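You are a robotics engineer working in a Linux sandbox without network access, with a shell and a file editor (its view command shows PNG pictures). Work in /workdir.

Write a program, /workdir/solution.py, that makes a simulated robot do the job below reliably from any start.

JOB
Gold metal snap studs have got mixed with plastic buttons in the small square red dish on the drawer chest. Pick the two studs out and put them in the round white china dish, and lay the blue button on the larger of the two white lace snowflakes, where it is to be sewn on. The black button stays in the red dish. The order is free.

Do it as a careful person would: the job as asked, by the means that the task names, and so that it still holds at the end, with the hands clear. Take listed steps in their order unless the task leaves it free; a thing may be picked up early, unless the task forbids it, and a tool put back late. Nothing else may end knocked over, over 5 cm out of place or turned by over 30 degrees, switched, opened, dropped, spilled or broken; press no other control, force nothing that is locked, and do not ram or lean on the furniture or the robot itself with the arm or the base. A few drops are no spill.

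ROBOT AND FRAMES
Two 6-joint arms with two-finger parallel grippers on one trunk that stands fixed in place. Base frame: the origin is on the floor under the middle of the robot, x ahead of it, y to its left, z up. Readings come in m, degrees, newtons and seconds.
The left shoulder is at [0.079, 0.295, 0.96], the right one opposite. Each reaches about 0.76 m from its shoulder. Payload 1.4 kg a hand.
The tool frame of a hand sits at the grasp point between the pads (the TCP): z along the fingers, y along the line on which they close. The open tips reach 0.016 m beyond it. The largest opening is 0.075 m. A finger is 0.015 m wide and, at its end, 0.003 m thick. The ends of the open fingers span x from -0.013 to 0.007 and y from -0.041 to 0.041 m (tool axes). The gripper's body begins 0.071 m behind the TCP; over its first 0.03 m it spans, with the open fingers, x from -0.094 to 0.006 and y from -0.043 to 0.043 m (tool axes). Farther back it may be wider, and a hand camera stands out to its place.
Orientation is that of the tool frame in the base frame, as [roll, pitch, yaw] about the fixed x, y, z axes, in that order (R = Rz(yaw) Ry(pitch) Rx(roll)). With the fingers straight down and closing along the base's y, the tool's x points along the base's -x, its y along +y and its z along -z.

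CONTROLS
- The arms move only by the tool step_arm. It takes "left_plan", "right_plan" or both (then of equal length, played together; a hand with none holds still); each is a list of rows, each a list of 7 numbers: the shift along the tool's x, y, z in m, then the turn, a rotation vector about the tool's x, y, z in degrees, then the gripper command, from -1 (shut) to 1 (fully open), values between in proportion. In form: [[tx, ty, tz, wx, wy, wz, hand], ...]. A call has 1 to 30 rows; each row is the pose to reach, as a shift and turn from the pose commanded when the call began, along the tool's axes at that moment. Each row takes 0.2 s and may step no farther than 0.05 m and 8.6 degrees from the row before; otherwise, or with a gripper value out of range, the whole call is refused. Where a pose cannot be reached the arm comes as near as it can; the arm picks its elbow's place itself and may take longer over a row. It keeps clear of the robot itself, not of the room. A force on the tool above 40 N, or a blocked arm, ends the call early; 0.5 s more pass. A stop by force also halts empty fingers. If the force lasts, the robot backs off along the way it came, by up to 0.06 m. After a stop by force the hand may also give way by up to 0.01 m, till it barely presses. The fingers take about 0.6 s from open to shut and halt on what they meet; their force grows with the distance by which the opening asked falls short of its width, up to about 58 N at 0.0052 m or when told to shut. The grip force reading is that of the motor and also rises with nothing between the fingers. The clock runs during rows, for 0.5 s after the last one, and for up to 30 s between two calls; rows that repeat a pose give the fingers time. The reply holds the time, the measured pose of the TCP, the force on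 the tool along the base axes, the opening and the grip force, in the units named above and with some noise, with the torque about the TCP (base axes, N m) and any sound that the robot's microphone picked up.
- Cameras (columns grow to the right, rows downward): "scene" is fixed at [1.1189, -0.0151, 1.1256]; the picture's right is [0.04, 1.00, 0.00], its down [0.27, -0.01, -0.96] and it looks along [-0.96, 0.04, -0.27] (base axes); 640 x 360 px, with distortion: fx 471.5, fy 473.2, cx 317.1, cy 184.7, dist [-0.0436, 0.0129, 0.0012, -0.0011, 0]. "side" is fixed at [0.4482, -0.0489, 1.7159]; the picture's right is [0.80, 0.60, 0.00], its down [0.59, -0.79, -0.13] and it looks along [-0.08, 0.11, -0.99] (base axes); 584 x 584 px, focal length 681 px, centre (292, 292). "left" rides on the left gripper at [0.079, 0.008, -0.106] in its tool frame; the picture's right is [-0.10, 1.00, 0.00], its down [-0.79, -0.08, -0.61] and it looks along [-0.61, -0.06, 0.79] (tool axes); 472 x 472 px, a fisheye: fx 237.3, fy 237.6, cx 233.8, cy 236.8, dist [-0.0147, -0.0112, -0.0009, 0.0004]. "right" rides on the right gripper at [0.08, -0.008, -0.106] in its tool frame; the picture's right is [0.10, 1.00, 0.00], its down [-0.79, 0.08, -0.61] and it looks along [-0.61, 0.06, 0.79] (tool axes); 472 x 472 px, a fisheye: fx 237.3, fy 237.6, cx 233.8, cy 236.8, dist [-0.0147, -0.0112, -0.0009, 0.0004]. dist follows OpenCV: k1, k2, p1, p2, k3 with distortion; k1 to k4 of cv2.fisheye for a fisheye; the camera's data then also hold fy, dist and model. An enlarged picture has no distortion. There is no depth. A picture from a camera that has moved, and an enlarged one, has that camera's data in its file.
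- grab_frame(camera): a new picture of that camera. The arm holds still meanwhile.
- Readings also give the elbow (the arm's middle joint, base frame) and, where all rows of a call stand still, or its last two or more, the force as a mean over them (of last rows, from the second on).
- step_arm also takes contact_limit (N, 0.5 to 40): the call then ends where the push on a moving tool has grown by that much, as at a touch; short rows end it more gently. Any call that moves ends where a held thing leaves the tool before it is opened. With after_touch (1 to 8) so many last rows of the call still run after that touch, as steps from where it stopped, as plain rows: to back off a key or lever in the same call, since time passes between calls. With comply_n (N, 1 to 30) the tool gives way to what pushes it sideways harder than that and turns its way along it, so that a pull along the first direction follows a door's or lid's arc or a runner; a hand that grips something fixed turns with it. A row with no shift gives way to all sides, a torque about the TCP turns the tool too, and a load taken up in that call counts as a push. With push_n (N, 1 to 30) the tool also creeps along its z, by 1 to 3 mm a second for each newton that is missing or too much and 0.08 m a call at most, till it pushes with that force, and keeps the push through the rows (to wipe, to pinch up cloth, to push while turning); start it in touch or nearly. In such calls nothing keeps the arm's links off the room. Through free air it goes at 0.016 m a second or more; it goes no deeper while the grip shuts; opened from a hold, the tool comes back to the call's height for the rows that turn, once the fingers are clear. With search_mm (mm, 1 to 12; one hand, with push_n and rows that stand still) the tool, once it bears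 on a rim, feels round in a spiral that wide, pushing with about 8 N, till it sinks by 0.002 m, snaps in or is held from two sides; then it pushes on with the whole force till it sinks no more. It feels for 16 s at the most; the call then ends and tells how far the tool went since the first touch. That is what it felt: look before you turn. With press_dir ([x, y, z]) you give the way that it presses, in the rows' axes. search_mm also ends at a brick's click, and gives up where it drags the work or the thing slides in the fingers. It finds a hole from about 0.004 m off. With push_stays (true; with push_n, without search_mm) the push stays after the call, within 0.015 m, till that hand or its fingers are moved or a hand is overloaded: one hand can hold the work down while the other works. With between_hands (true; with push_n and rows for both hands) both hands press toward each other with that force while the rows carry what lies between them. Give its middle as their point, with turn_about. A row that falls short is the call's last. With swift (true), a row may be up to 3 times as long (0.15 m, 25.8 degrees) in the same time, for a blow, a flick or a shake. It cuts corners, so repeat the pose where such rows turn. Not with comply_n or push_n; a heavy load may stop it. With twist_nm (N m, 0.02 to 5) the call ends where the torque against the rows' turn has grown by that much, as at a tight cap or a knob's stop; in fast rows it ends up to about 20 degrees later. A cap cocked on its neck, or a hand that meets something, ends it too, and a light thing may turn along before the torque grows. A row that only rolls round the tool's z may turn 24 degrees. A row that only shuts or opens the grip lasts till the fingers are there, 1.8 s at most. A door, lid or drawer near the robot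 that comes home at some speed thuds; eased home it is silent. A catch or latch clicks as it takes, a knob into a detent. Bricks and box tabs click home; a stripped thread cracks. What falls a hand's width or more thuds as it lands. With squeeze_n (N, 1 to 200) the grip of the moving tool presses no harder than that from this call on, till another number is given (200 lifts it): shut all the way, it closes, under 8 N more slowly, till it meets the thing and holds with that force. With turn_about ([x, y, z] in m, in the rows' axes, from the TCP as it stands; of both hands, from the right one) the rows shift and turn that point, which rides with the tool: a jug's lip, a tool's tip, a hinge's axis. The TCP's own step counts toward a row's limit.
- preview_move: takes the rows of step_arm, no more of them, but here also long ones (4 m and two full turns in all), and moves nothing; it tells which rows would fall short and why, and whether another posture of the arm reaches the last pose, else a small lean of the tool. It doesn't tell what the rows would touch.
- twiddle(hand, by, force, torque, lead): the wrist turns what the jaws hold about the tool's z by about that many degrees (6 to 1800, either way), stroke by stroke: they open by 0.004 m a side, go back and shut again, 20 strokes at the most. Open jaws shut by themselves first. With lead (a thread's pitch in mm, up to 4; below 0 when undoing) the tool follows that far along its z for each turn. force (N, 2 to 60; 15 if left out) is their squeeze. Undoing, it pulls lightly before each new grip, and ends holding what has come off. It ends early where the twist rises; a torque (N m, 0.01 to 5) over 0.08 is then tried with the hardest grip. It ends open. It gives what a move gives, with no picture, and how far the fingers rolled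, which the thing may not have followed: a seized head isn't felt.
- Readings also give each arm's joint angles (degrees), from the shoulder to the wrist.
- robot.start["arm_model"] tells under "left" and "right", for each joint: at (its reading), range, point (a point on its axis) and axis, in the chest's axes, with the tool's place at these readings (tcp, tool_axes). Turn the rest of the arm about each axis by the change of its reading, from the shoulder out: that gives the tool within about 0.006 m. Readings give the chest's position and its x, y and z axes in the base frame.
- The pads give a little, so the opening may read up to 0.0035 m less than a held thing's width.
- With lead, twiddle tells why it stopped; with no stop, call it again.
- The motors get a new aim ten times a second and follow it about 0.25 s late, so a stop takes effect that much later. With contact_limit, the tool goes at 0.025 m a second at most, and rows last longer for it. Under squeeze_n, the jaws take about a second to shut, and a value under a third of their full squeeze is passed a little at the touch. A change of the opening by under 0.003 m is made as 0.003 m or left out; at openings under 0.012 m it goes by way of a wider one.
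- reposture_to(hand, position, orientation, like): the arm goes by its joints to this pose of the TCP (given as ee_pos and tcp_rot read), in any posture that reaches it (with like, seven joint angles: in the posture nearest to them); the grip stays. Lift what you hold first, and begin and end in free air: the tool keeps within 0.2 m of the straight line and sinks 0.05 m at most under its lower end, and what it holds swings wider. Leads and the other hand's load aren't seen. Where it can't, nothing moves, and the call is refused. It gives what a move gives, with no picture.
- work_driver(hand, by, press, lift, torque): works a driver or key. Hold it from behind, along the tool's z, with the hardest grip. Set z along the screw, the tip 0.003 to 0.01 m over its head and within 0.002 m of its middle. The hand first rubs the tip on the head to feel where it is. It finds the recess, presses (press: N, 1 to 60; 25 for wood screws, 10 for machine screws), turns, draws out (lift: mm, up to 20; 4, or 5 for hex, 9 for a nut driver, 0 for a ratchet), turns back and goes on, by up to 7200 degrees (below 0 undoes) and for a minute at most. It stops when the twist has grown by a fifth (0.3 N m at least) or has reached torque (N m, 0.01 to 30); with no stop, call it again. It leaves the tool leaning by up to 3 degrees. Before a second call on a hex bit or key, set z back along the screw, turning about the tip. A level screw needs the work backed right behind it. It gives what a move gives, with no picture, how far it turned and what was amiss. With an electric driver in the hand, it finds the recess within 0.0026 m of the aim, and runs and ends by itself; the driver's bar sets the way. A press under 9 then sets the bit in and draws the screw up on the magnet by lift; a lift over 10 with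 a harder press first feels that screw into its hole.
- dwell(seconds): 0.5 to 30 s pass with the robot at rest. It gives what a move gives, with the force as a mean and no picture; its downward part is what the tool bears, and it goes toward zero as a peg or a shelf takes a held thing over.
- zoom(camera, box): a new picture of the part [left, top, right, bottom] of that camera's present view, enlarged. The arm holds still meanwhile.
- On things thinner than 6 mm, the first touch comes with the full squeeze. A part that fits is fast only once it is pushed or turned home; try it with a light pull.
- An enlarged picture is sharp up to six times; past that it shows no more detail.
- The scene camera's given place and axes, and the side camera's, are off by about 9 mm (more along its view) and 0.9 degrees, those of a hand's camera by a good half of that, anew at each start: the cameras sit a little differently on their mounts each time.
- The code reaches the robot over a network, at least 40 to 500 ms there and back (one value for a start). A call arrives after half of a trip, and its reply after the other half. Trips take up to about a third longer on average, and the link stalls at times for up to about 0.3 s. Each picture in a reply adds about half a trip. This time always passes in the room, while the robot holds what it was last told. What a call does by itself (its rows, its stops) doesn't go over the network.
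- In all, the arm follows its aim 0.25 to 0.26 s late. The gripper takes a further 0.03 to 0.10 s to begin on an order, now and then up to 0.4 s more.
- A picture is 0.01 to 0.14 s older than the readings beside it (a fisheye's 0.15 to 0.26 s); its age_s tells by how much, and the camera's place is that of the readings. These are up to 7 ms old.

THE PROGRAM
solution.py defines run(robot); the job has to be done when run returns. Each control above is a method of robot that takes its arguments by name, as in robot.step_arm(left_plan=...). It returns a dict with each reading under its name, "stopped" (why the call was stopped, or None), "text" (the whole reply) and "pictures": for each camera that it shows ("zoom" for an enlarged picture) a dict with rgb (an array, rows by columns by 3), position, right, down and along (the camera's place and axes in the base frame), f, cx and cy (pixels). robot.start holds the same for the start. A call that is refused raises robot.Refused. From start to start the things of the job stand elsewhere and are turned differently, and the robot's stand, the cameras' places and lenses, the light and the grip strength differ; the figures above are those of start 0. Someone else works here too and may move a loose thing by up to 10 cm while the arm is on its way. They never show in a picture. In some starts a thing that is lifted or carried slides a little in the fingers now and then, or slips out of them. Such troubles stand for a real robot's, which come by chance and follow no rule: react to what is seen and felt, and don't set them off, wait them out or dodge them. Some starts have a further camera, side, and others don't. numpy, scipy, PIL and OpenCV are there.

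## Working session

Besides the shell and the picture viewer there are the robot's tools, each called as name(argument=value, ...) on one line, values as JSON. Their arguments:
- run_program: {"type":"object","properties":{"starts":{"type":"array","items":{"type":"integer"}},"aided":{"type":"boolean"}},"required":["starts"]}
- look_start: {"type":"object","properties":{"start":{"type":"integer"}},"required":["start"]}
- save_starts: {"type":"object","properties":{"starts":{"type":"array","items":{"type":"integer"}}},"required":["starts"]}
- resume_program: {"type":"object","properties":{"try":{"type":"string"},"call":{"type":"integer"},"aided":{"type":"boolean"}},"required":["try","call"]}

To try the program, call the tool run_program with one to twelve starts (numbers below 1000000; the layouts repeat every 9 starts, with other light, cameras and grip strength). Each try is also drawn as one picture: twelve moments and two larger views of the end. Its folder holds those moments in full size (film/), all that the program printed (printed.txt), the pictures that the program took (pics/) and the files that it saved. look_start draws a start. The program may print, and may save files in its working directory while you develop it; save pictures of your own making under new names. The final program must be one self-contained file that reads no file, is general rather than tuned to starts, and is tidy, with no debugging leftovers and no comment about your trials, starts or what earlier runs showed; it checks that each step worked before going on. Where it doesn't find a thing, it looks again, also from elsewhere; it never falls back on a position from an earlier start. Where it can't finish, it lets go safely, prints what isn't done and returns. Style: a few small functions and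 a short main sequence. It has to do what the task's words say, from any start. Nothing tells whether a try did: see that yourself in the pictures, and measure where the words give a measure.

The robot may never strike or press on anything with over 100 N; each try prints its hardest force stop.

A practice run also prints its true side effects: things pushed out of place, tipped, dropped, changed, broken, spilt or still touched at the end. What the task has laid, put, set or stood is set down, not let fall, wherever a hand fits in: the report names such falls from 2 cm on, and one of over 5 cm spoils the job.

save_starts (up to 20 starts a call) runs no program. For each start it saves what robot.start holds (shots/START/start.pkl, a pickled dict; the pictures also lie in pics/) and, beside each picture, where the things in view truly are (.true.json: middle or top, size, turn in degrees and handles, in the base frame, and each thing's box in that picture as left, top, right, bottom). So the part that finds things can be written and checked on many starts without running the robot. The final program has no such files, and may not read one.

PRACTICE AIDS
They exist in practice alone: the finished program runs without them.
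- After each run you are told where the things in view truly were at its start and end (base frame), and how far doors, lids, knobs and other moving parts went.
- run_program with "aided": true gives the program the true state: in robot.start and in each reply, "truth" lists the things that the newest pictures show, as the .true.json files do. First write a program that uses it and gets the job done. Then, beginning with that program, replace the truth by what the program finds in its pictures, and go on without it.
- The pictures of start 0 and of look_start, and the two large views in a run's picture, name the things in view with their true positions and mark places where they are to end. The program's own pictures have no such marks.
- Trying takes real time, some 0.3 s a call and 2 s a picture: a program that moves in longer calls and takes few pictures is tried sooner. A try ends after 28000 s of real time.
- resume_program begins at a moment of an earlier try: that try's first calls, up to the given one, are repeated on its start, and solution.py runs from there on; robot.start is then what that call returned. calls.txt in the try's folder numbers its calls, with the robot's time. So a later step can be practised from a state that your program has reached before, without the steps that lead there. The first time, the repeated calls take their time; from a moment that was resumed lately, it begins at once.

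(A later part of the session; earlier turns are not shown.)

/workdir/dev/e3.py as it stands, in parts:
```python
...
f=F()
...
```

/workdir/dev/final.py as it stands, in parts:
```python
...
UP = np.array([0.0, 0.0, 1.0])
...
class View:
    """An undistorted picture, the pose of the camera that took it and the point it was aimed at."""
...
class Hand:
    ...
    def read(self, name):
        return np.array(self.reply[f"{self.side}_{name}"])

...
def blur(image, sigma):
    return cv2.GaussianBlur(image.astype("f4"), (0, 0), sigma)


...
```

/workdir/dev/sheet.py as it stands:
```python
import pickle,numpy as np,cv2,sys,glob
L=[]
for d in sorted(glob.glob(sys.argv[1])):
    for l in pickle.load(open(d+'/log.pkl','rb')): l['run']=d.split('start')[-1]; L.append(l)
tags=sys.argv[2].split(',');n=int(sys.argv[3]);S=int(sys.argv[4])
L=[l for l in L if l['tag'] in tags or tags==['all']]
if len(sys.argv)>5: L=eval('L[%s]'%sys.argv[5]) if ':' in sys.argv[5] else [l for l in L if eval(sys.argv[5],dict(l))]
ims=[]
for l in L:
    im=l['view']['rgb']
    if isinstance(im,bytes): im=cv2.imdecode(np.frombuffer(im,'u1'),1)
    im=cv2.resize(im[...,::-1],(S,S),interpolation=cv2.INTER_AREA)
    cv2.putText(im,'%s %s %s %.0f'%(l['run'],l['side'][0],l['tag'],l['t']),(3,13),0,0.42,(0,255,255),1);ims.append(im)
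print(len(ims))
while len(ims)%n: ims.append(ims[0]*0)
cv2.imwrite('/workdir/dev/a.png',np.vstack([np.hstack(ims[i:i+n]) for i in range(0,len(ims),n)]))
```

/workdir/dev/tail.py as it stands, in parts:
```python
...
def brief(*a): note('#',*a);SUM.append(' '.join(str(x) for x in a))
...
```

View /workdir/dev/a.png

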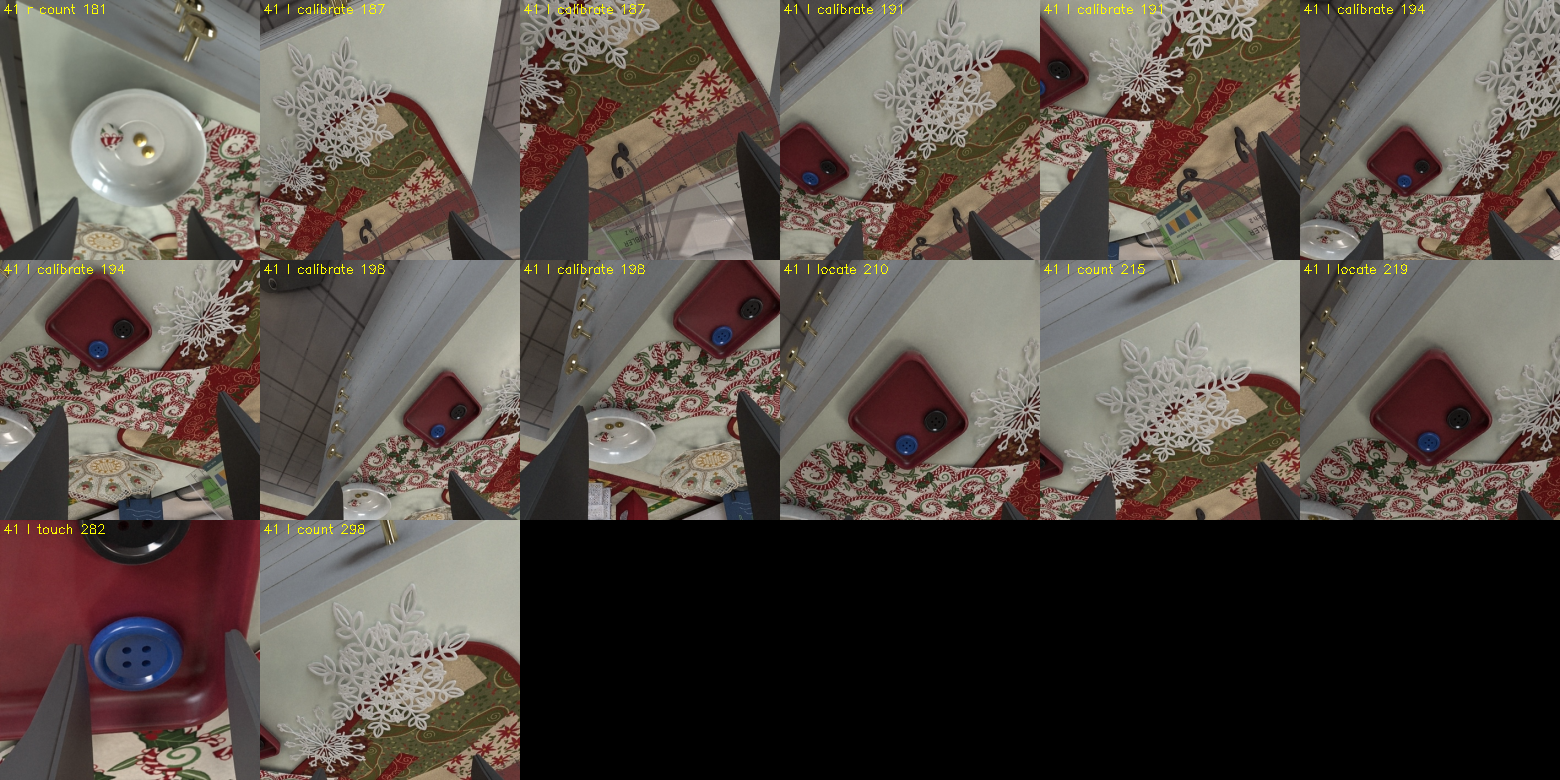

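```bash
cd /workdir && ls runs | tr '\n' ' ' | cut -c1-3000; ls dev; cat > dev/eye2.py <<'E'
import sys,pickle,glob,cv2,numpy as np
sys.path.insert(0,'dev')
import final as S
def sets(pat):
    for d in sorted(glob.glob(pat)):
        try: L=pickle.load(open(d+'/log.pkl','rb'))
        except Exception: continue
        for side in('right','left'):
            c=[e for e in L if e.get('tag')=='calibrate' and e['side']==side][:8]
            if len(c)<8: continue
            vs=[]
            for e in c:
                v=S.View.__new__(S.View);v.__dict__.update(e['view'])
                if isinstance(v.rgb,bytes): v.rgb=cv2.imdecode(np.frombuffer(v.rgb,'u1'),1)
                vs.append(v)
            yield d,side,vs,c
if __name__=='__main__':
    for d,side,vs,c in sets('runs/019_start41'):
        if side!='left': continue
        F=vs[1::2]
        light=S.blur(np.max([v.rgb.max(2) for v in F],0),0.8)
        shade=np.median([light[-30:,:30],light[-30:,-30:]])
        dark=(light<shade+0.4*(np.median(light)-shade))
        print(F[0].rgb.shape,F[0].f,shade,np.median(light))
        g=lambda a:np.dstack([a]*3).astype('u1')
        im=np.vstack([np.hstack([v.rgb for v in F[:3]]),np.hstack([F[3].rgb,g(light),g(dark*255)])])
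        cv2.imwrite('dev/a.png',im[...,::-1])
E
python dev/eye2.py
```

```text
002_start0 003_start1 003_start3 003_start5 004_start1 005_start0 005_start2 005_start4 005_start6 005_start7 005_start8 006_start20 006_start21 006_start22 007_start22 007_start23 007_start24 007_start25 008_start23 008_start26 008_start27 008_start28 008_start29 008_start30 008_start31 008_start32 009_start0 010_start1 010_start2 010_start4 010_start7 011_start1 011_start4 011_start7 012_start1 012_start4 012_start7 013_start27 013_start32 013_start33 013_start34 013_start35 013_start36 014_start37 014_start38 014_start39 014_start40 014_start43 014_start45 015_start37 015_start38 015_start40 015_start43 016_start27 016_start33 016_start35 016_start37 016_start40 016_start45 017_start35 017_start37 017_start40 017_start43 018_start20 018_start21 018_start22 018_start25 018_start28 018_start36 019_start41 019_start42 019_start44 019_start46 019_start47 019_start48 019_start49 019_start50 019_start51 019_start52 019_start53 019_start54 
a.png
an1.py
an2.py
an3.py
an4.py
an5.py
b.sh
base.py
core.py
e1.py
e2.py
e3.py
e4.py
ed.py
exp1.py
exp2.py
exp3.py
final.py
final_v10.py
final_v11.py
final_v8.py
final_v9.py
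kin.py
load.py
m_left.png
m_right.png
m_scene.png
m_side.png
map.png
mont.py
percep.py
sheet.py
stress.py
t1.py
t10.py
t11.py
t12.py
t13.py
t14.py
t15.py
t16.py
t17.py
t18.py
t19.py
t2.py
t20.py
t21.py
t22.pkl
t22.py
t23.py
t3.py
t4.py
t5.py
t6.py
t7.py
t8.py
t9.py
tail.py
truth.py
(472, 472, 3) 464.7 43.980892 159.31316
```

View /workdir/dev/a.png

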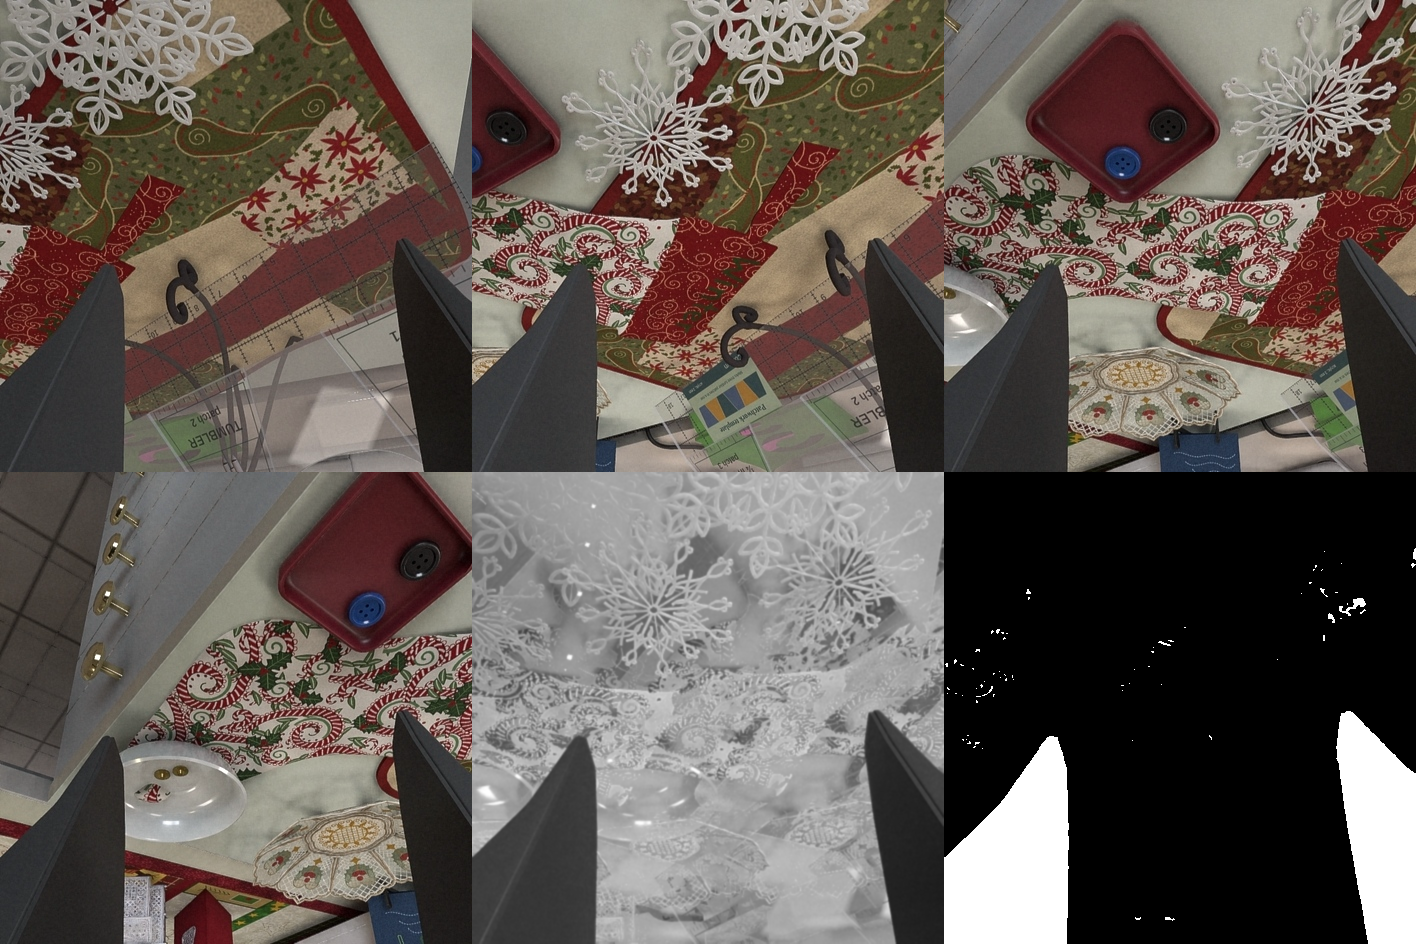

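```bash
cd /workdir && cat > dev/eye3.py <<'E'
import sys
sys.path.insert(0,'dev')
from eye2 import *
np.set_printoptions(suppress=True,precision=1,linewidth=200)
def fe(views,axes,gap):
    light = S.blur(np.max([view.rgb.max(2) for view in views], 0), 0.8)
    shade = np.median([light[-30:, :30], light[-30:, -30:]])
    dark = (light < shade + 0.4 * (np.median(light) - shade)).astype("u1")
    labels = cv2.connectedComponents(cv2.morphologyEx(dark, cv2.MORPH_OPEN, np.ones((3, 3))))[1]
    tips = []
    for corner in (labels[-30:, :30], labels[-30:, -30:]):
        rows, columns = np.nonzero(labels == np.bincount(corner[corner > 0], minlength=1).argmax())
        tips.append([columns[rows < rows.min() + views[-1].f / 75].mean(), rows.min()])
    rays = views[-1].rays(np.array(tips)) @ axes
    rays /= rays[:, 2:]
    return -rays.mean(0) * (gap + S.TIP_THICKNESS) / max(np.linalg.norm(rays[0] - rays[1]), 0.01),np.array(tips),rays
seen=set()
for d,side,vs,c in sets('runs/01[3-9]*'):
    k=(d.split('start')[1],side)
    if k in seen: continue
    seen.add(k)
    e,t,r=fe(vs[1::2],c[-1]['pose'][1],c[-1]['gap'])
    dd=r[1]-r[0]
    print(d[5:],side[0],e*1000,'diff %.1f'%(1000*np.linalg.norm(e-c[-1]['eye'])),t.ravel(),'roll %.1f'%np.degrees(np.arctan2(dd[0],dd[1])))
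E
python dev/eye3.py
```

```text
013_start27 r [  68.9   -7.4 -122.9] diff 6.7 [105.6 229.  364.6 248. ] roll 0.7
013_start27 l [  76.7   13.8 -123.5] diff 6.5 [ 92.7 272.  340.8 250. ] roll 0.3
013_start32 r [  75.    -9.8 -117. ] diff 4.9 [111.1 257.  371.  276. ] roll 0.6
013_start32 l [  79.5   11.8 -128.3] diff 8.8 [105.5 273.  343.8 247. ] roll 1.7
013_start33 r [  71.9   -7.3 -122.3] diff 4.1 [104.9 235.  360.9 260. ] roll -0.9
013_start33 l [  74.6    5.  -121.1] diff 3.2 [116.4 267.  372.  247. ] roll -0.5
013_start34 r [  75.    -7.9 -120.3] diff 1.0 [105.8 250.  361.6 270. ] roll 0.3
013_start34 l [  69.     1.7 -118.1] diff 9.0 [120.6 256.  387.8 234. ] roll -0.2
013_start35 r [  74.1   -6.5 -122.5] diff 2.7 [103.7 242.  357.2 263. ] roll 0.2
013_start35 l [  72.5   13.1 -113.5] diff 10.6 [ 82.8 276.  350.2 256. ] roll -0.5
013_start36 r [  73.5   -0.6 -109.4] diff 13.6 [ 72.6 262.  348.  285. ] roll -0.0
013_start36 l [  73.3    6.4 -120.1] diff 2.9 [111.4 265.  369.3 244. ] roll -0.0
014_start37 r [  78.8  -15.3 -121.5] diff 8.4 [133.7 260.  382.  279. ] roll 0.4
014_start37 l [  81.2   12.1 -125.2] diff 8.4 [103.7 279.  345.1 259. ] roll 0.1
014_start38 r [  68.8   -4.2 -121.4] diff 7.7 [ 93.8 229.  355.4 251. ] roll 0.2
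014_start38 l [  76.     5.1 -125.3] diff 4.4 [120.8 265.  368.6 244. ] roll 0.1
014_start39 r [  67.6   -8.4 -114.4] diff 10.2 [103.1 237.  375.4 261. ] roll -0.2
014_start39 l [  73.6    7.2 -120.4] diff 2.1 [109.8 267.  366.1 245. ] roll 0.1
014_start40 r [  62.    -7.3 -113.6] diff 15.6 [ 95.6 220.  377.4 244. ] roll 0.0
014_start40 l [  72.8   12.1 -120.9] diff 4.4 [ 92.8 264.  349.  243. ] roll -0.1
014_start43 r [  69.1   -8.9 -124.9] diff 8.4 [111.  224.  366.3 246. ] roll 0.0
014_start43 l [  72.8    4.4 -123.8] diff 4.1 [118.1 257.  371.9 236. ] roll -0.1
014_start45 r [  88.6   -4.1 -124.9] diff 14.9 [101.4 277.  337.7 296. ] roll -0.1
014_start45 l [  76.7    5.1 -131.8] diff 10.5 [125.4 255.  364.1 234. ] roll 0.1
018_start20 r [  81.2   -4.1 -120. ] diff 6.5 [ 95.8 265.  345.8 286. ] roll -0.2
018_start20 l [  71.4    4.3 -117.8] diff 6.5 [115.2 264.  379.2 241. ] roll 0.1
018_start21 r [  70.7  -16.8 -124.4] diff 10.9 [138.8 232.  390.9 254. ] roll -0.2
018_start21 l [  73.6    8.4 -120.8] diff 1.7 [104.8 266.  360.7 244. ] roll 0.1
018_start22 r [  76.   -10.1 -118.8] diff 3.5 [113.8 255.  369.8 277. ] roll -0.3
018_start22 l [  77.7    5.8 -128.5] diff 7.4 [121.5 263.  363.7 243. ] roll -0.1
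018_start25 r [  76.5  -12.1 -121.7] diff 4.2 [121.9 252.  372.8 273. ] roll 0.0
018_start25 l [  76.2   11.9 -129.8] diff 9.2 [102.5 258.  343.2 239. ] roll -0.4
018_start28 r [  79.5   -3.  -127.5] diff 8.6 [ 97.6 248.  339.8 269. ] roll -0.2
018_start28 l [  77.9    4.7 -131.9] diff 11.0 [127.2 258.  365.1 238. ] roll -0.1
019_start41 r [  64.4   -2.8 -116.8] diff 13.8 [ 83.  220.  357.4 244. ] roll -0.0
019_start41 l [  63.5    1.7 -105.1] diff 21.2 [107.2 264.  403.9 239. ] roll -0.0
019_start42 r [  69.7   -8.  -115.1] diff 8.4 [101.6 242.  370.5 267. ] roll -0.5
019_start42 l [  70.1   12.6 -125.8] diff 7.2 [ 92.6 249.  344.4 228. ] roll -0.2
019_start44 r [  71.8   -2.  -114.2] diff 9.6 [ 81.8 250.  351.5 270. ] roll 0.6
019_start44 l [  69.     4.6 -118.8] diff 7.1 [112.7 255.  377.8 232. ] roll 0.0
019_start46 r [  67.8  -15.  -114.4] diff 12.5 [126.2 240.  397.  262. ] roll 0.3
019_start46 l [  72.4    5.4 -119.7] diff 4.0 [112.7 264.  371.9 241. ] roll 0.4
019_start47 r [  72.    -5.7 -118.4] diff 5.0 [ 97.1 244.  359.5 265. ] roll 0.1
019_start47 l [  71.6   11.1 -120.3] diff 4.8 [ 94.2 263.  352.8 241. ] roll -0.1
019_start48 r [  71.6   -5.3 -122. ] diff 4.8 [ 98.6 235.  355.3 259. ] roll -0.6
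019_start48 l [  71.7    7.5 -111.4] diff 11.1 [ 99.8 278.  372.2 255. ] roll 0.1
019_start49 r [  79.2  -10.2 -126.7] diff 7.2 [120.3 251.  362.5 271. ] roll -0.0
019_start49 l [  73.7    9.1 -114.6] diff 7.8 [ 98.4 277.  364.  257. ] roll -0.6
019_start50 r [  77.6   -8.  -130.7] diff 9.9 [115.6 240.  354.2 259. ] roll 0.4
019_start50 l [  80.4   12.8 -128.5] diff 14.9 [103.8 273.  341.1 251. ] roll 0.6
019_start51 r [  72.7   -2.9 -117.9] diff 6.0 [ 88.7 245.  350.9 267. ] roll -0.1
019_start51 l [  70.5    6.5 -122.4] diff 4.4 [110.5 253.  367.9 232. ] roll -0.3
019_start52 r [  69.1   -1.7 -110.7] diff 13.7 [ 76.3 247.  355.2 269. ] roll 0.3
019_start52 l [  76.5   13.1 -119.2] diff 6.5 [ 92.5 278.  346.6 256. ] roll 0.2
019_start53 r [  74.3   -8.2 -124.7] diff 3.9 [111.4 240.  361.3 260. ] roll 0.3
019_start53 l [  71.3    8.6 -123.5] diff 3.4 [104.6 255.  359.4 234. ] roll -0.2
019_start54 r [  74.8  -10.4 -121. ] diff 2.8 [115.8 247.  369.6 270. ] roll -0.4
019_start54 l [  68.     3.9 -117.6] diff 8.7 [112.6 252.  381.2 233. ] roll -0.9
```

```bash
cd /workdir && awk '/t101 loose/{f=1} f{print} /t261 loose/{exit}' runs/019_start51/notes.txt | grep -v "^   find" | cut -c1-150 | sed -E 's/ +/ /g' | head -150; python dev/sheet.py 'runs/019_start51' locate,touch,pick 6 260 '95<t<420'
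```

```text
 t101 loose [423. 5. 765.8]
# r0.2 yaw0 lean4 b1 op22
r 106.6 pick want [-3.8 -5.3 0. ] moved [-4.1 -3.8 1.2] at [422.4 6.2 866. ] F [2.9, 2.4, 1.9] gap 0.022 
r 108.3 pick want [ -0.9 -1.5 -60.2] moved [ -4.7 -2.1 -69. ] at [417.7 4.1 797.1] F [9.6, 6.2, -1.0] gap 0.022 
 meas 2.67 [422. 7.2 766.5] rel [ 5.3 -0.4 -30.6]
r 110.2 lower want [ 2.2 2.2 -12. ] moved [ 4. 2.3 -2.2] at [421.7 6.4 794.9] F [-2.9, -2.8, 0.8] gap 0.022 
 meas 2.66 [420.5 5. 766.5] rel [ -1.9 -0.3 -28.4]
r 112.1 lower want [ -1.5 -0.9 -12. ] moved [ -1.2 -0.7 -12.9] at [420.5 5.7 782. ] F [-0.5, -0.6, 0.5] gap 0.022 
 meas 2.66 [421. 5.5 766.5] rel [ 0.2 -0.5 -15.4]
r 113.9 lower want [-0.5 -0.2 -4.1] moved [-0.5 -0. -3. ] at [420. 5.7 779. ] F [-4.0, -2.2, 1.4] gap 0.022 
 meas 2.55 [420.5 5.5 766.5] rel [ 0.2 -0.5 -12.4]
r 115.8 lower want [-0.5 -0.2 -3. ] moved [ 1.2 1.2 -1.1] at [421.2 6.9 777.8] F [0.3, 0.2, 1.7] gap 0.022 
 meas 2.55 [420.5 5.7 766.5] rel [ -1.4 -0.4 -11.3]
r 117.7 lower want [-1.2 -0.8 -3. ] moved [-2.8 -2.7 -5.6] at [418.5 4.2 772.2] F [-4.7, -4.7, 0.9] gap 0.022 
 meas 2.51 [420. 5.5 766.5] rel [ 2. 0. -5.7]
r 119.5 lower want [ 0.2 0.7 -3. ] moved [-0.1 0.4 -3. ] at [418.3 4.6 769.3] F [-4.7, -5.2, 0.6] gap 0.022 
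 meas 2.47 [420. 6. 766.5] rel [ 2.2 0. -2.8]
r 121.3 lower want [ 0.2 0.8 -3. ] moved [ 2. 1.7 -1. ] at [420.3 6.3 768.2] F [-3.2, -3.4, 0.3] gap 0.022 
 meas 2.51 [420. 6.2 766.5] rel [-0.3 0.2 -1.7]
r 123.2 lower want [-1. -0.1 -3. ] moved [ 0.2 0.5 -1.6] at [420.6 6.8 766.6] F [-6.0, -5.4, 2.1] gap 0.022 
 meas 2.49 [419.2 5.7 766.5] rel [-1.7 0. -0.1]
r 125.0 lower want [ 0. 0. -3.] moved [-0.4 0.5 -0.9] at [420.2 7.3 765.7] F [-6.7, -5.9, 2.7] gap 0.022 
 meas 2.35 [418.2 6. 766.5] rel [-2.3 0.2 0.8]
r 126.9 lower want [ 0. 0. -3.] moved [ 0.2 0. -0.1] at [420.4 7.3 765.6] F [-2.6, -2.8, 3.3] gap 0.022 
# z765.6
 meas 2.37 [418.5 6. 766.3] rel [-2.3 0.2 0.7]
r 129.1 rise want [ 2.5 2.2 22.2] moved [-1.8 -1.7 4.9] at [418.5 5.7 770.5] F [-2.2, -2.4, -2.2] gap 0.022 
r 130.6 rise want [ 0. 0. 17.3] moved [-1.2 -1.2 12.2] at [417.4 4.4 782.7] F [6.7, 5.9, -2.2] gap 0.022 
r 131.9 rise want [0. 0. 5.2] moved [2.2 1.5 8.5] at [419.5 5.9 791.1] F [5.4, 3.7, -0.5] gap 0.022 
 meas 2.67 [420.5 7. 766.3] rel [ 1.4 0.2 -24.8]
r 133.7 lower want [ -0.2 0.6 -12. ] moved [ 1.2 1.9 -0.7] at [420.7 7.8 790.5] F [-4.3, -3.3, 0.8] gap 0.022 
 meas 2.72 [419.5 7. 766.3] rel [ -1.5 0.2 -24.2]
r 135.6 lower want [ -1.5 -0.6 -12. ] moved [ -0.8 -0.5 -12.8] at [419.9 7.4 777.7] F [-2.9, -3.3, 0.2] gap 0.022 
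 meas 2.49 [419.7 7.2 766.3] rel [ -0.3 0. -11.4]
r 137.4 lower want [-0.9 -0.1 -3. ] moved [ 1.5 2. -0.1] at [421.4 9.4 777.7] F [0.5, -0.2, 1.8] gap 0.022 
 meas 2.50 [420. 7.7 766.3] rel [ -2.2 -0.3 -11.4]
r 139.3 lower want [ 0. 0. -3.] moved [-1.1 -1. -2.7] at [420.3 8.4 774.9] F [-1.2, -2.1, 1.1] gap 0.022 
 meas 2.52 [419.7 7.5 766.3] rel [-1.1 -0.3 -8.6]
r 141.2 lower want [-1.1 -0.6 -3. ] moved [-1.7 -1.5 -4.4] at [418.6 6.9 770.5] F [-3.2, -3.3, 0.8] gap 0.022 
 meas 2.49 [419.7 7.2 766.3] rel [ 1.1 -0.5 -4.2]
r 143.1 lower want [-0.1 0.1 -3. ] moved [ 0.8 1.1 -1.6] at [419.4 8. 769. ] F [-2.0, -1.2, 1.7] gap 0.022 
 meas 2.48 [419.7 7.5 766.3] rel [-0.1 -0.7 -2.7]
r 144.9 lower want [-0.5 -0.4 -3. ] moved [-0.6 -0.1 -2.8] at [418.7 7.9 766.2] F [-4.2, -4.0, 1.3] gap 0.022 
 meas 2.45 [418.5 6.7 766.3] rel [-0.9 -0.7 0.1]
r 146.7 lower want [-0.9 -0.7 -3. ] moved [-0. 0.1 -0.2] at [418.7 8. 766. ] F [-4.4, -4.3, 2.3] gap 0.022 
 meas 2.37 [418.5 6.7 766.3] rel [-1. -0.8 0.3]
r 148.6 lower want [ 0. 0. -3.] moved [ 0. 0.1 -0.3] at [418.7 8.1 765.7] F [-3.8, -3.0, 3.8] gap 0.022 
 meas 2.40 [418.2 6.7 766.3] rel [-1.2 -0.7 0.6]
r 150.4 lower want [ 0. 0. -3.] moved [ 0.2 -0.2 -0.2] at [418.9 7.9 765.5] F [-2.9, -2.9, 2.9] gap 0.022 
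# z765.5
 meas 2.35 [418.5 6.5 766.2] rel [-1.2 -0.8 0.7]
r 153.8 pick want [0. 0. 0.] moved [-1.4 2.3 -0.2] at [417.5 10.2 765.3] F [0.3, -0.5, 4.4] gap 0.0 
# shut g0.0
r 155.5 pick want [0. 0. 0.] moved [ 0.3 -0. 0.4] at [417.8 10.2 765.7] F [1.4, 1.2, 3.8] gap 0.022 
r 157.2 rise want [ 2.5 2.2 22.1] moved [-1.2 -1.8 1.8] at [416.6 8.4 767.5] F [0.6, 0.0, -0.4] gap 0.022 
r 158.9 rise want [ 0. 0. 20.3] moved [-1.3 -1.5 16.2] at [415.3 6.9 783.7] F [0.4, 0.1, -1.3] gap 0.022 
r 160.1 rise want [0. 0. 4.1] moved [-0.7 -0.3 2.3] at [414.6 6.6 786. ] F [0.4, 0.4, -2.2] gap 0.022 
# rel [-1.2 -0.8 0.7] g22.0
# carry None g22.0
r 162.0 rise want [ 3.8 3.3 33.8] moved [ 4.5 3.5 34. ] at [419.1 10. 820. ] F [1.0, 0.4, -1.0] gap 0.022 
r 165.0 locate want [ 5.2 -245.2 39.8] moved [ 4.3 -244. 43.4] at [ 423.5 -234. 863.4] F [4.1, 1.7, 0.4] gap 0.0749 
located white dish 1.87 [ 442. -231.7 799.8] 0
# n=1
r 168.9 locate want [ 3.3 245.8 -3.6] moved [ 4.4 246.6 3.2] at [427.8 12.6 866.6] F [-4.5, -4.2, -0.9] gap 0.0749 
located red dish 1.77 [440. 27.7 768.8] 2
 meas 2.39 [412.5 -4. 765.8] rel [ -22.4 -2.3 -100.7]
# 
 t169 loose [412.5 -4. 765.8]
# r24.9 yaw30 lean2 b0 op15
r 174.9 pick want [-15.6 -16.8 0. ] moved [-15.6 -15.8 0.7] at [412.2 -3.3 867.2] F [-5.6, -5.7, -1.5] gap 0.0144 
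r 176.8 pick want [ 0. -1. -61.4] moved [ -1.1 -2.8 -71.6] at [411.1 -6.1 795.6] F [5.9, 5.4, -0.4] gap 0.0144 
 meas 2.01 [409.5 0. 766.5] rel [ 5.2 4.1 -29.1]
r 178.7 lower want [ -1.6 6.1 -12. ] moved [ 1.6 7.8 -2.6] at [412.7 1.7 793. ] F [2.7, 3.2, 1.4] gap 0.0144 
 meas 2.04 [408.8 1. 766.5] rel [ -2. 4.3 -26.5]
r 180.5 lower want [ -2.6 -0.5 -12. ] moved [-2.4 -0.9 -8.4] at [410.3 0.8 784.6] F [-2.6, -3.4, 0.5] gap 0.0144 
 meas 2.02 [408.5 0.5 766.5] rel [ -0.8 2. -18.1]
r 182.4 lower want [-1.1 -0.2 -6.8] moved [-0.3 0.6 -5.2] at [410. 1.4 779.4] F [0.3, -0.5, 2.2] gap 0.0144 
 meas 1.98 [408.3 0.5 766.5] rel [ -1.4 1.7 -12.9]
r 184.2 lower want [-1.1 -0.5 -3. ] moved [-2.1 -0.1 -3.6] at [407.9 1.3 775.8] F [0.2, -0.8, 1.7] gap 0.0144 
 meas 1.92 [408.3 0.8 766.5] rel [-0.3 -0.3 -9.3]
r 186.1 lower want [ 0.2 -0.3 -3. ] moved [-0.7 -1.2 -4.4] at [407.2 0.1 771.4] F [-4.0, -4.5, -0.1] gap 0.0144 
 meas 1.83 [407.3 0.3 766.5] rel [ 0.2 0.1 -4.9]
r 187.9 lower want [ 0.1 0.1 -3. ] moved [ 0. 0.2 -1.6] at [407.2 0.3 769.8] F [-1.4, -1.5, 0.7] gap 0.0144 
 meas 1.80 [407. 0.5 766.5] rel [ 0.2 0.3 -3.3]
r 189.8 lower want [-0.1 0.2 -3. ] moved [ 0.2 0.7 -2.4] at [407.4 1. 767.4] F [4.3, 2.6, 1.3] gap 0.0144 
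 meas 1.78 [407.3 1.3 766.5] rel [ 0.3 0.2 -0.9]
r 191.6 lower want [-0.1 0.2 -3. ] moved [-0. -0.1 -0.4] at [407.4 0.9 767. ] F [0.4, 0.2, 1.4] gap 0.0144 
 meas 1.75 [407.3 0.8 766.5] rel [-0.1 0.1 -0.5]
r 193.4 lower want [ 0. 0. -3.] moved [ 0.3 0. -0.2] at [407.7 0.9 766.8] F [0.1, 0.3, 3.4] gap 0.0144 
 meas 1.77 [407.5 0.8 766.5] rel [-0.1 0.1 -0.3]
r 195.3 lower want [ 0. 0. -3.] moved [-0.1 0.1 -0.3] at [407.5 1. 766.6] F [-5.0, -4.7, 4.7] gap 0.0144 
# z766.6
 meas 1.77 [407. 0.3 767.3] rel [-0.8 0.3 0.7]
r 197.5 rise want [ 2.4 2.1 21.3] moved [ 0.1 -0.4 2.1] at [407.6 0.6 768.7] F [1.5, -0.9, -0.6] gap 0.0144 
r 199.0 rise want [ 0. 0. 19.1] moved [-1.8 -1.9 13. ] at [405.8 -1.3 781.7] F [0.0, -0.6, -2.1] gap 0.0144 
r 200.3 rise want [0. 0. 6.1] moved [2.7 2.2 9.7] at [408.5 0.9 791.4] F [2.8, 2.5, -1.0] gap 0.0144 
 meas 2.10 [406.3 0. 767.3] rel [ -1.5 2.4 -24.2]
r 202.1 lower want [ -1.3 -0.5 -12. ] moved [ 0.5 0.7 -2.8] at [409. 1.6 788.7] F [3.0, 1.0, 1.6] gap 0.0144 
 meas 2.09 [406. 0. 767.3] rel [ -2.4 2.9 -21.4]
r 204.0 lower want [ -1.8 -0.9 -10.1] moved [-1.6 0.3 -6.9] at [407.4 1.9 781.8] F [-0.8, -0.6, 1.2] gap 0.0144 
 meas 2.02 [405.8 -0.2 767.3] rel [ -2.5 1.1 -14.5]
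r 205.8 lower want [-0.9 -1.3 -3.2] moved [-2.3 -1.8 -5.6] at [405. 0.2 776.2] F [-7.4, -9.0, 0.9] gap 0.0144 
 meas 1.93 [405.8 0. 767.3] rel [ 0.1 -0.6 -8.9]
r 207.7 lower want [ 0.4 -0.1 -3. ] moved [ 0.1 -0.6 -2.1] at [405.2 -0.5 774. ] F [-2.0, -2.9, 1.7] gap 0.0144 
 meas 1.89 [405.8 -1. 767.3] rel [-0.3 -0.7 -6.8]
r 209.7 lower want [ 0.4 -0.3 -3. ] moved [ 1.6 1.3 -0.6] at [406.8 0.8 773.4] F [-1.6, -0.9, 2.8] gap 0.0144 
 meas 1.82 [406. -1. 767.3] rel [-1.9 0.3 -6.1]
r 211.5 lower want [ 0. 0. -3.] moved [-0.2 -0. -3.9] at [406.6 0.8 769.5] F [0.7, -1.5, 2.2] gap 0.0144 
 meas 1.72 [405.8 -0.2 767.3] rel [-1.2 0.5 -2.2]
r 213.4 lower want [-0.5 -0.6 -3. ] moved [-0.9 -0. -2.3] at [405.8 0.7 767.2] F [0.6, -0.6, 1.6] gap 0.0144 
 meas 1.77 [405.5 -0.5 767.3] rel [-1.2 -0.1 0. ]
r 215.2 lower want [-0.1 -0.7 -3. ] moved [-0.1 0.1 -0.5] at [405.7 0.8 766.7] F [1.3, 0.5, 3.5] gap 0.0144 
 meas 1.77 [405.3 -0.5 767.3] rel [-1.3 -0. 0.5]
r 217.1 lower want [ 0. 0. -3.] moved [ 0.2 -0.2 -0.1] at [405.9 0.6 766.6] F [0.1, -0.5, 3.6] gap 0.0144 
 meas 1.72 [405.3 -0.7 767.3] rel [-1.5 0.1 0.6]
r 218.9 lower want [ 0. 0. -3.] moved [ 0. -0.2 -0.4] at [405.9 0.4 766.2] F [-5.6, -6.7, 3.7] gap 0.0144 
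# z766.2
 meas 1.72 [405.3 -1. 766.9] rel [-1.5 0.2 0.7]
r 221.1 rise want [ 2.5 2.1 21.6] moved [ 0.1 -0.3 1.9] at [406. 0.1 768.1] F [4.4, 5.4, -1.9] gap 0.0144 
r 222.6 rise want [ 0. 0. 19.7] moved [-0.4 -0.8 17.8] at [405.6 -0.7 785.9] F [3.7, 2.7, -1.3] gap 0.0144 
 meas 2.17 [403.5 0.3 766.9] rel [ 0.3 2.5 -19. ]
r 224.4 lower want [-1.2 0.6 -7.7] moved [-1.8 0.2 -1.2] at [403.8 -0.5 784.7] F [0.1, -2.0, -1.0] gap 0.0144 
 meas 2.17 [402.8 0.5 766.9] rel [ 0.6 1.5 -17.8]
r 226.3 lower want [-0.6 0.6 -6.5] moved [ 2.9 2.4 -0.9] at [406.7 1.9 783.7] F [0.4, -0.6, 1.4] gap 0.0144 
 meas 2.19 [403. 0.3 766.9] rel [ -2.7 3.3 -16.8]
r 228.1 lower want [-2.5 -1.1 -5.5] moved [-1.8 0.4 -3.4] at [404.9 2.2 780.3] F [-0.4, -0.8, 1.8] gap 0.0144 
 meas 2.15 [402.8 0.3 766.9] rel [ -2.5 1.6 -13.4]
r 229.9 lower want [-1.3 -1.2 -3. ] moved [-2.7 -2. -4.4] at [402.2 0.2 775.9] F [-1.1, -2.2, 0.3] gap 0.0144 
 meas 2.09 [402.5 0.3 766.9] rel [ 0.1 -0.2 -9.1]
r 231.8 lower want [ 0.2 0. -3. ] moved [-0.3 -0.1 -1.1] at [401.9 0.1 774.9] F [-3.8, -4.8, 1.4] gap 0.0144 
 meas 2.06 [402.3 -0.2 766.9] rel [-0.2 -0.4 -8. ]
r 233.6 lower want [ 0.2 -0.2 -3. ] moved [ 0. 0.1 -0.2] at [401.9 0.2 774.7] F [-4.2, -3.7, 2.6] gap 0.0144 
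 meas 2.08 [402.3 -0.2 766.9] rel [-0.3 -0.4 -7.8]
r 235.4 lower want [ 0. 0. -3.] moved [ 0. 0.1 -0.2] at [401.9 0.3 774.5] F [-2.7, -5.1, 3.3] gap 0.0144 
 meas 2.09 [402.3 -0.2 766.9] rel [-0.4 -0.4 -7.6]
r 237.3 lower want [ 0. 0. -3.] moved [-0.1 0.1 -0.3] at [401.9 0.4 774.1] F [-3.8, -5.0, 4.0] gap 0.0144 
 meas 2.07 [402. -0.2 766.9] rel [-0.5 -0.3 -7.3]
r 239.1 lower want [ 0. 0. -3.] moved [ 0.2 0. -0.3] at [402.1 0.4 773.8] F [-3.2, -3.7, 6.3] gap 0.0144 
 meas 2.07 [402.3 -0.5 766.9] rel [-0.8 -0.4 -7. ]
r 240.9 lower want [ 0. 0. -3.] moved [ 0.1 0. -0.2] at [402.2 0.4 773.6] F [-2.0, -1.6, 6.6] gap 0.0144 
# z773.6
 meas 2.00 [401.5 -3.2 771.5] rel [-3.6 -0.5 -2.1]
r 242.8 pick want [0.9 0.8 8. ] moved [0. 0. 0.6] at [402.2 0.4 774.2] F [-5.5, -5.4, 3.5] gap 0.0144 
r 244.0 pick want [0.2 0.2 2. ] moved [0.2 0.1 0.2] at [402.4 0.5 774.4] F [1.7, 1.1, 3.5] gap 0.0144 
# ease [ 0.1 -0.2 0.8]
r 246.5 pick want [0. 0. 0.] moved [-0.7 0.8 -0. ] at [401.7 1.3 774.4] F [1.0, 1.2, 3.5] gap 0.0 
# shut g0.0
r 248.1 pick want [0. 0. 0.] moved [ 2.9 -0.3 0.1] at [404.6 1. 774.6] F [3.6, 2.7, 4.4] gap 0.0148 
r 249.6 rise want [ 1.5 1.3 13.3] moved [-0.6 -0.2 1.2] at [404. 0.7 775.7] F [5.2, 4.7, 0.3] gap 0.0148 
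r 251.1 rise want [ 0. 0. 12.1] moved [-1. 0. 5.] at [403.1 0.7 780.8] F [7.3, 6.0, -1.0] gap 0.0148 
14
```

View /workdir/dev/a.png

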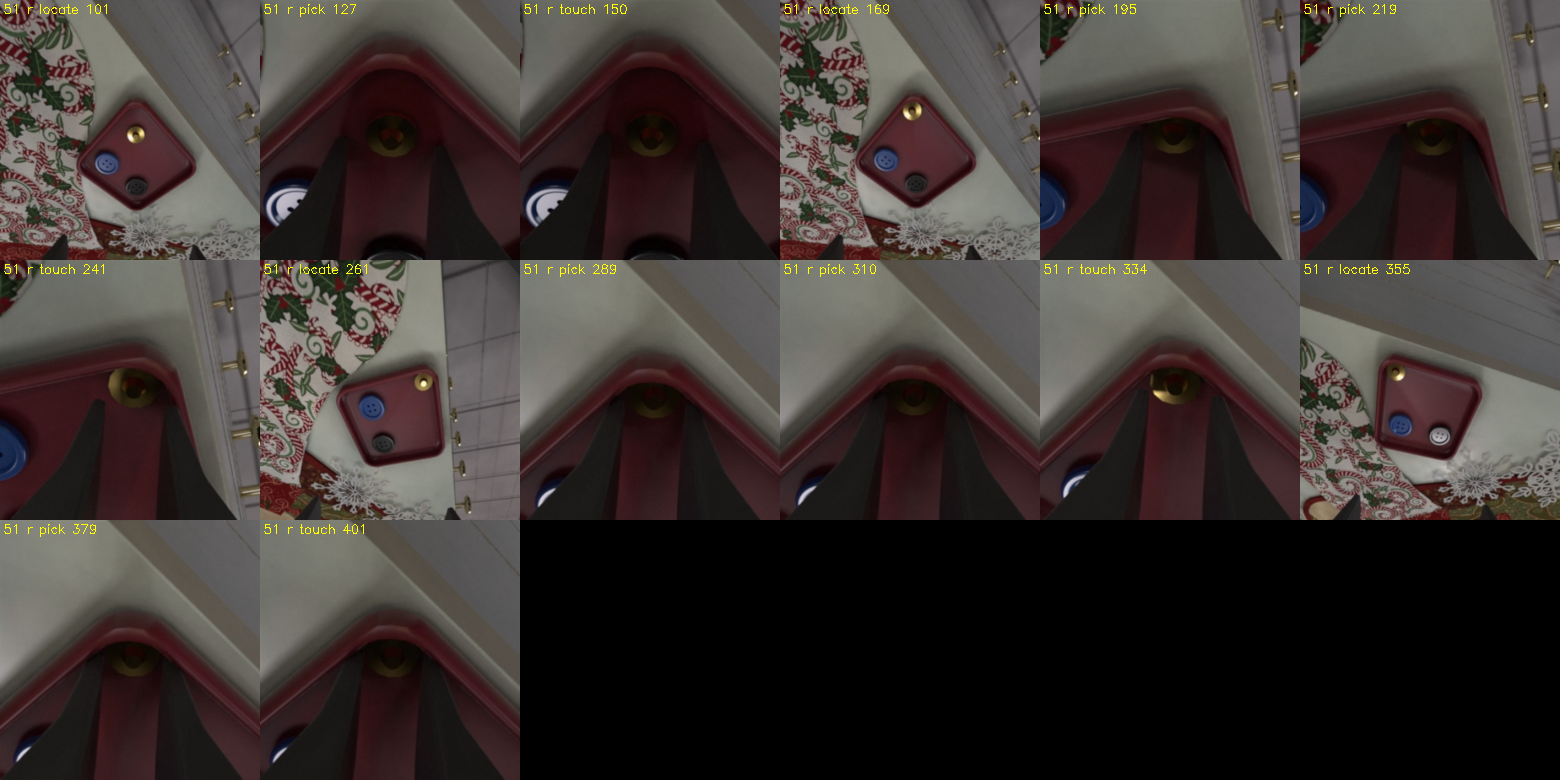

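```bash
cd /workdir && cat > dev/bites.py <<'E'
import re,glob,sys
rows=[]
for d in sorted(sum([glob.glob(p) for p in sys.argv[1:]],[])):
    try: t=open(d+'/brief.txt').read()
    except: continue
    side='r'
    for line in t.split('\n'):
        if 'left table' in line: side='l'
        m=re.search(r'(UP )?r([\d.]+) yaw(-?\d+) lean(\d+) b(-?\d+) op(\d+)',line)
        g=re.search(r'shut g([\d.]+)',line); r=re.search(r'rel \[\s*(\S+)\s+(\S+)\s+(\S+?)\s*\] g([\d.]+)',line)
        if m and g and r and 'ease' not in line:
            rows.append((side,float(r[1]),float(r[2]),int(m[4]),int(m[5]),float(g[1]),float(r[4]),bool(m[1]),d[5:].replace('_start','/'),'LOST' in line or 'STOP' in line,len(re.findall(r'\| z7',line))))
for side in 'rl':
    print(side)
    print('; '.join('%.1f(b%d l%d)%s%s%s'%(x[1],x[4],x[3],'U'*x[7],'' if x[6]>10 and x[5]>10 and not x[9] else ' ->%.0f/%.0f%s %s'%(x[5],x[6],'!'*x[9],x[8]),'*'*(x[10]-1)) for x in sorted(r for r in rows if r[0]==side)))
    import numpy as np
    e=np.array([x[1]-x[4] for x in rows if x[0]==side]);print(len(e),e.mean(),e.std())
E
python dev/bites.py 'runs/00[89]*' 'runs/01*'
```

```text
r
-2.6(b0 l30) ->0/19 014/45**; -1.6(b0 l24) ->0/23 014/45**; -1.2(b1 l4) ->0/22 019/51*; -1.2(b0 l30) ->0/19 014/45**; -1.1(b0 l30)*; -0.8(b0 l30) ->0/23 014/45*; -0.8(b0 l2)U*; -0.7(b3 l2)U; -0.7(b1 l8); -0.7(b2 l4)*; -0.7(b0 l30)**; -0.6(b1 l30) ->0/17 014/45*; -0.6(b1 l4); -0.6(b1 l4); -0.6(b2 l4); -0.6(b0 l30) ->0/23 014/45*; -0.5(b1 l4); -0.5(b1 l8); -0.5(b3 l2) ->12/8 019/47; -0.5(b1 l4)*; -0.4(b1 l4); -0.4(b7 l18)U ->0/23 015/37; -0.4(b0 l2)U; -0.3(b3 l2); -0.3(b4 l2)U; -0.3(b0 l24) ->12/4 016/40*; -0.2(b0 l30) ->0/20 015/40*; -0.1(b0 l13)U ->1/14 015/43**; -0.1(b4 l2)U; -0.1(b1 l8)*; 0.0(b3 l2); -0.0(b1 l24) ->0/23 014/45**; 0.1(b1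 l4); 0.1(b3 l2); 0.1(b2 l4); 0.2(b5 l2)U; 0.2(b1 l4); 0.3(b1 l4); 0.4(b1 l30) ->0/21 014/45*; 0.4(b3 l2); 0.4(b1 l4)*; 0.4(b1 l4); 0.4(b1 l4); 0.5(b2 l4); 0.5(b0 l2)U*; 0.5(b1 l4); 0.5(b7 l18)U ->4/4 015/43; 0.5(b1 l4); 0.5(b3 l2) ->12/0! 014/38; 0.6(b1 l4); 0.6(b1 l8); 0.7(b0 l2)U ->4/4 015/37**; 0.7(b1 l4); 0.7(b1 l13) ->12/8 014/38*; 0.8(b3 l2); 0.8(b0 l30) ->0/23 014/45**; 0.8(b2 l4); 0.9(b5 l30)U; 0.9(b1 l4); 0.9(b4 l2)U*; 1.0(b2 l4); 1.0(b3 l2) ->4/4 016/35; 1.0(b3 l2); 1.0(b1 l8); 1.0(b3 l2)U; 1.0(b2 l4); 1.0(b0 l2)*; 1.0(b2 l4)*; 1.0(b3 l2); 1.0(b3 l2); 1.1(b3 l2) ->12/12! 017/43; 1.1(b4 l2) ->8/8 016/33**; 1.1(b3 l2); 1.1(b5 l2)U; 1.1(b3 l2) ->12/8 018/20*; 1.2(b3 l2) ->12/0! 019/42; 1.2(b0 l2)U*; 1.2(b4 l2) ->0/21! 016/35; 1.2(b3 l2) ->12/8 018/22; 1.3(b3 l2); 1.3(b2 l4); 1.3(b5 l2)U; 1.4(b3 l2) ->12/12! 019/42; 1.4(b1 l4); 1.4(b2 l4)*; 1.4(b1 l4) ->12/12! 018/20; 1.5(b1 l13) ->8/8 015/40**; 1.5(b3 l2)U; 1.5(b1 l4)*; 1.5(b2 l4); 1.5(b2 l4)*; 1.6(b3 l2); 1.6(b3 l2); 1.6(b5 l2)U; 1.6(b2 l4)*; 1.6(b3 l2); 1.7(b3 l2)*; 1.7(b2 l2)U*; 1.7(b2 l4); 1.7(b3 l2); 1.7(b3 l2)U*; 1.8(b5 l2)U ->4/4 015/43; 1.8(b5 l2)U; 1.8(b1 l4)*; 1.8(b2 l4) ->0/22 013/34; 1.8(b2 l4); 1.8(b5 l2)U; 1.8(b1 l4); 1.9(b1 l8) ->12/8 016/45; 1.9(b2 l4)*; 1.9(b4 l2)U; 1.9(b1 l8); 1.9(b3 l2); 1.9(b1 l13); 2.0(b6 l13)U; 2.0(b2 l4)*; 2.1(b2 l4); 2.1(b3 l2); 2.1(b3 l2); 2.1(b2 l2)U ->4/4 015/43; 2.1(b6 l18)U; 2.2(b2 l4); 2.2(b3 l2)*; 2.2(b3 l2); 2.2(b4 l2)U; 2.2(b3 l2); 2.3(b6 l13)U; 2.3(b3 l2) ->8/8 019/49; 2.3(b6 l24)U; 2.4(b2 l4); 2.4(b3 l2) ->12/12! 016/35; 2.5(b5 l2)U; 2.5(b3 l2); 2.6(b5 l2)U ->4/4 015/40; 2.6(b1 l4); 2.6(b4 l2)U ->4/4 015/43; 2.7(b4 l2)U; 2.8(b7 l18)U; 2.8(b3 l2); 2.8(b7 l18)U; 2.8(b3 l2) ->12/8 014/38; 2.8(b7 l18)U; 2.8(b2 l4); 2.9(b3 l2) ->0/23 015/43*; 2.9(b1 l4); 2.9(b5 l2)U;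 2.9(b9 l13)U; 2.9(b3 l2); 3.0(b7 l18)U ->4/4 015/38; 3.1(b5 l2)U; 3.2(b5 l2)U; 3.2(b3 l2) ->12/4! 019/50; 3.3(b5 l2)U; 3.3(b5 l2)U; 3.4(b6 l18)U; 3.5(b7 l18)U ->2/23 015/37; 3.5(b5 l2)U; 3.5(b3 l2); 3.6(b4 l2) ->8/8 016/37; 3.7(b2 l4) ->8/8 016/40; 3.7(b2 l13)U*; 3.7(b3 l2) ->0/22 014/40; 3.7(b3 l2); 3.8(b3 l2); 4.0(b3 l2); 4.0(b7 l2)U ->4/4 015/43; 4.3(b5 l2)U; 4.3(b6 l2)U; 4.4(b3 l2) ->4/4 016/37; 4.5(b7 l2)U; 4.5(b3 l2); 4.7(b8 l2)U; 4.7(b2 l4) ->1/22 015/37**; 5.4(b7 l13)U ->0/22 016/45*; 5.4(b5 l18)U*; 5.4(b8 l2)U ->4/4 015/40; 5.6(b8 l2)U; 5.7(b7 l8)U; 5.9(b9 l13)U; 5.9(b3 l2) ->4/4 014/37; 6.5(b5 l24)U ->0/23 015/37*; 6.7(b7 l13)U ->0/24 016/45; 7.0(b3 l2) ->4/4 014/43; 7.1(b3 l2) ->8/8 014/39; 7.3(b8 l2)U; 7.8(b4 l18)U*; 8.3(b9 l13)U ->8/8 016/45; 13.3(b7 l13)U ->0/24! 016/45**
188 -1.1414893617021276 1.8540874669209135
l
-2.6(b3 l24)**; 0.7(b3 l18)*; 0.8(b3 l18)*; 0.9(b3 l24); 1.2(b4 l8); 1.2(b1 l13); 1.4(b4 l8); 1.5(b6 l8) ->0/28 019/41*; 1.7(b3 l24); 1.9(b3 l18); 2.1(b5 l2); 2.2(b3 l13); 2.2(b4 l8); 2.4(b3 l18); 2.4(b3 l2); 2.6(b4 l8); 2.9(b3 l18); 3.0(b8 l2) ->0/29 018/20; 3.0(b3 l24)*; 3.1(b5 l2); 3.1(b3 l24); 3.2(b6 l8) ->0/29 019/41*; 3.4(b5 l8); 3.4(b7 l2); 3.5(b6 l2); 3.5(b5 l2); 3.5(b3 l18) ->21/21! 013/35; 3.7(b4 l2); 3.7(b5 l8); 3.7(b5 l2); 3.7(b4 l13)*; 4.3(b5 l2); 4.4(b5 l2); 4.4(b2 l2); 4.4(b6 l8); 4.5(b3 l18); 4.6(b4 l13); 4.8(b5 l4); 4.9(b5 l2); 5.0(b5 l8); 5.1(b5 l2); 5.3(b7 l2); 5.5(b5 l2) ->0/30 019/41*; 5.8(b3 l8); 6.0(b5 l2); 6.0(b4 l2)*; 6.3(b4 l13); 6.3(b5 l8); 6.4(b6 l2); 6.8(b6 l8); 6.9(b4 l2); 7.0(b5 l8); 7.0(b5 l8); 7.0(b5 l2); 7.7(b5 l2); 8.2(b6 l2); 9.1(b8 l4); 9.4(b4 l2); 9.5(b7 l8); 10.7(b4 l2); 11.3(b6 l2) ->0/29 019/41
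61 -0.1377049180327868 2.359297195604854
```

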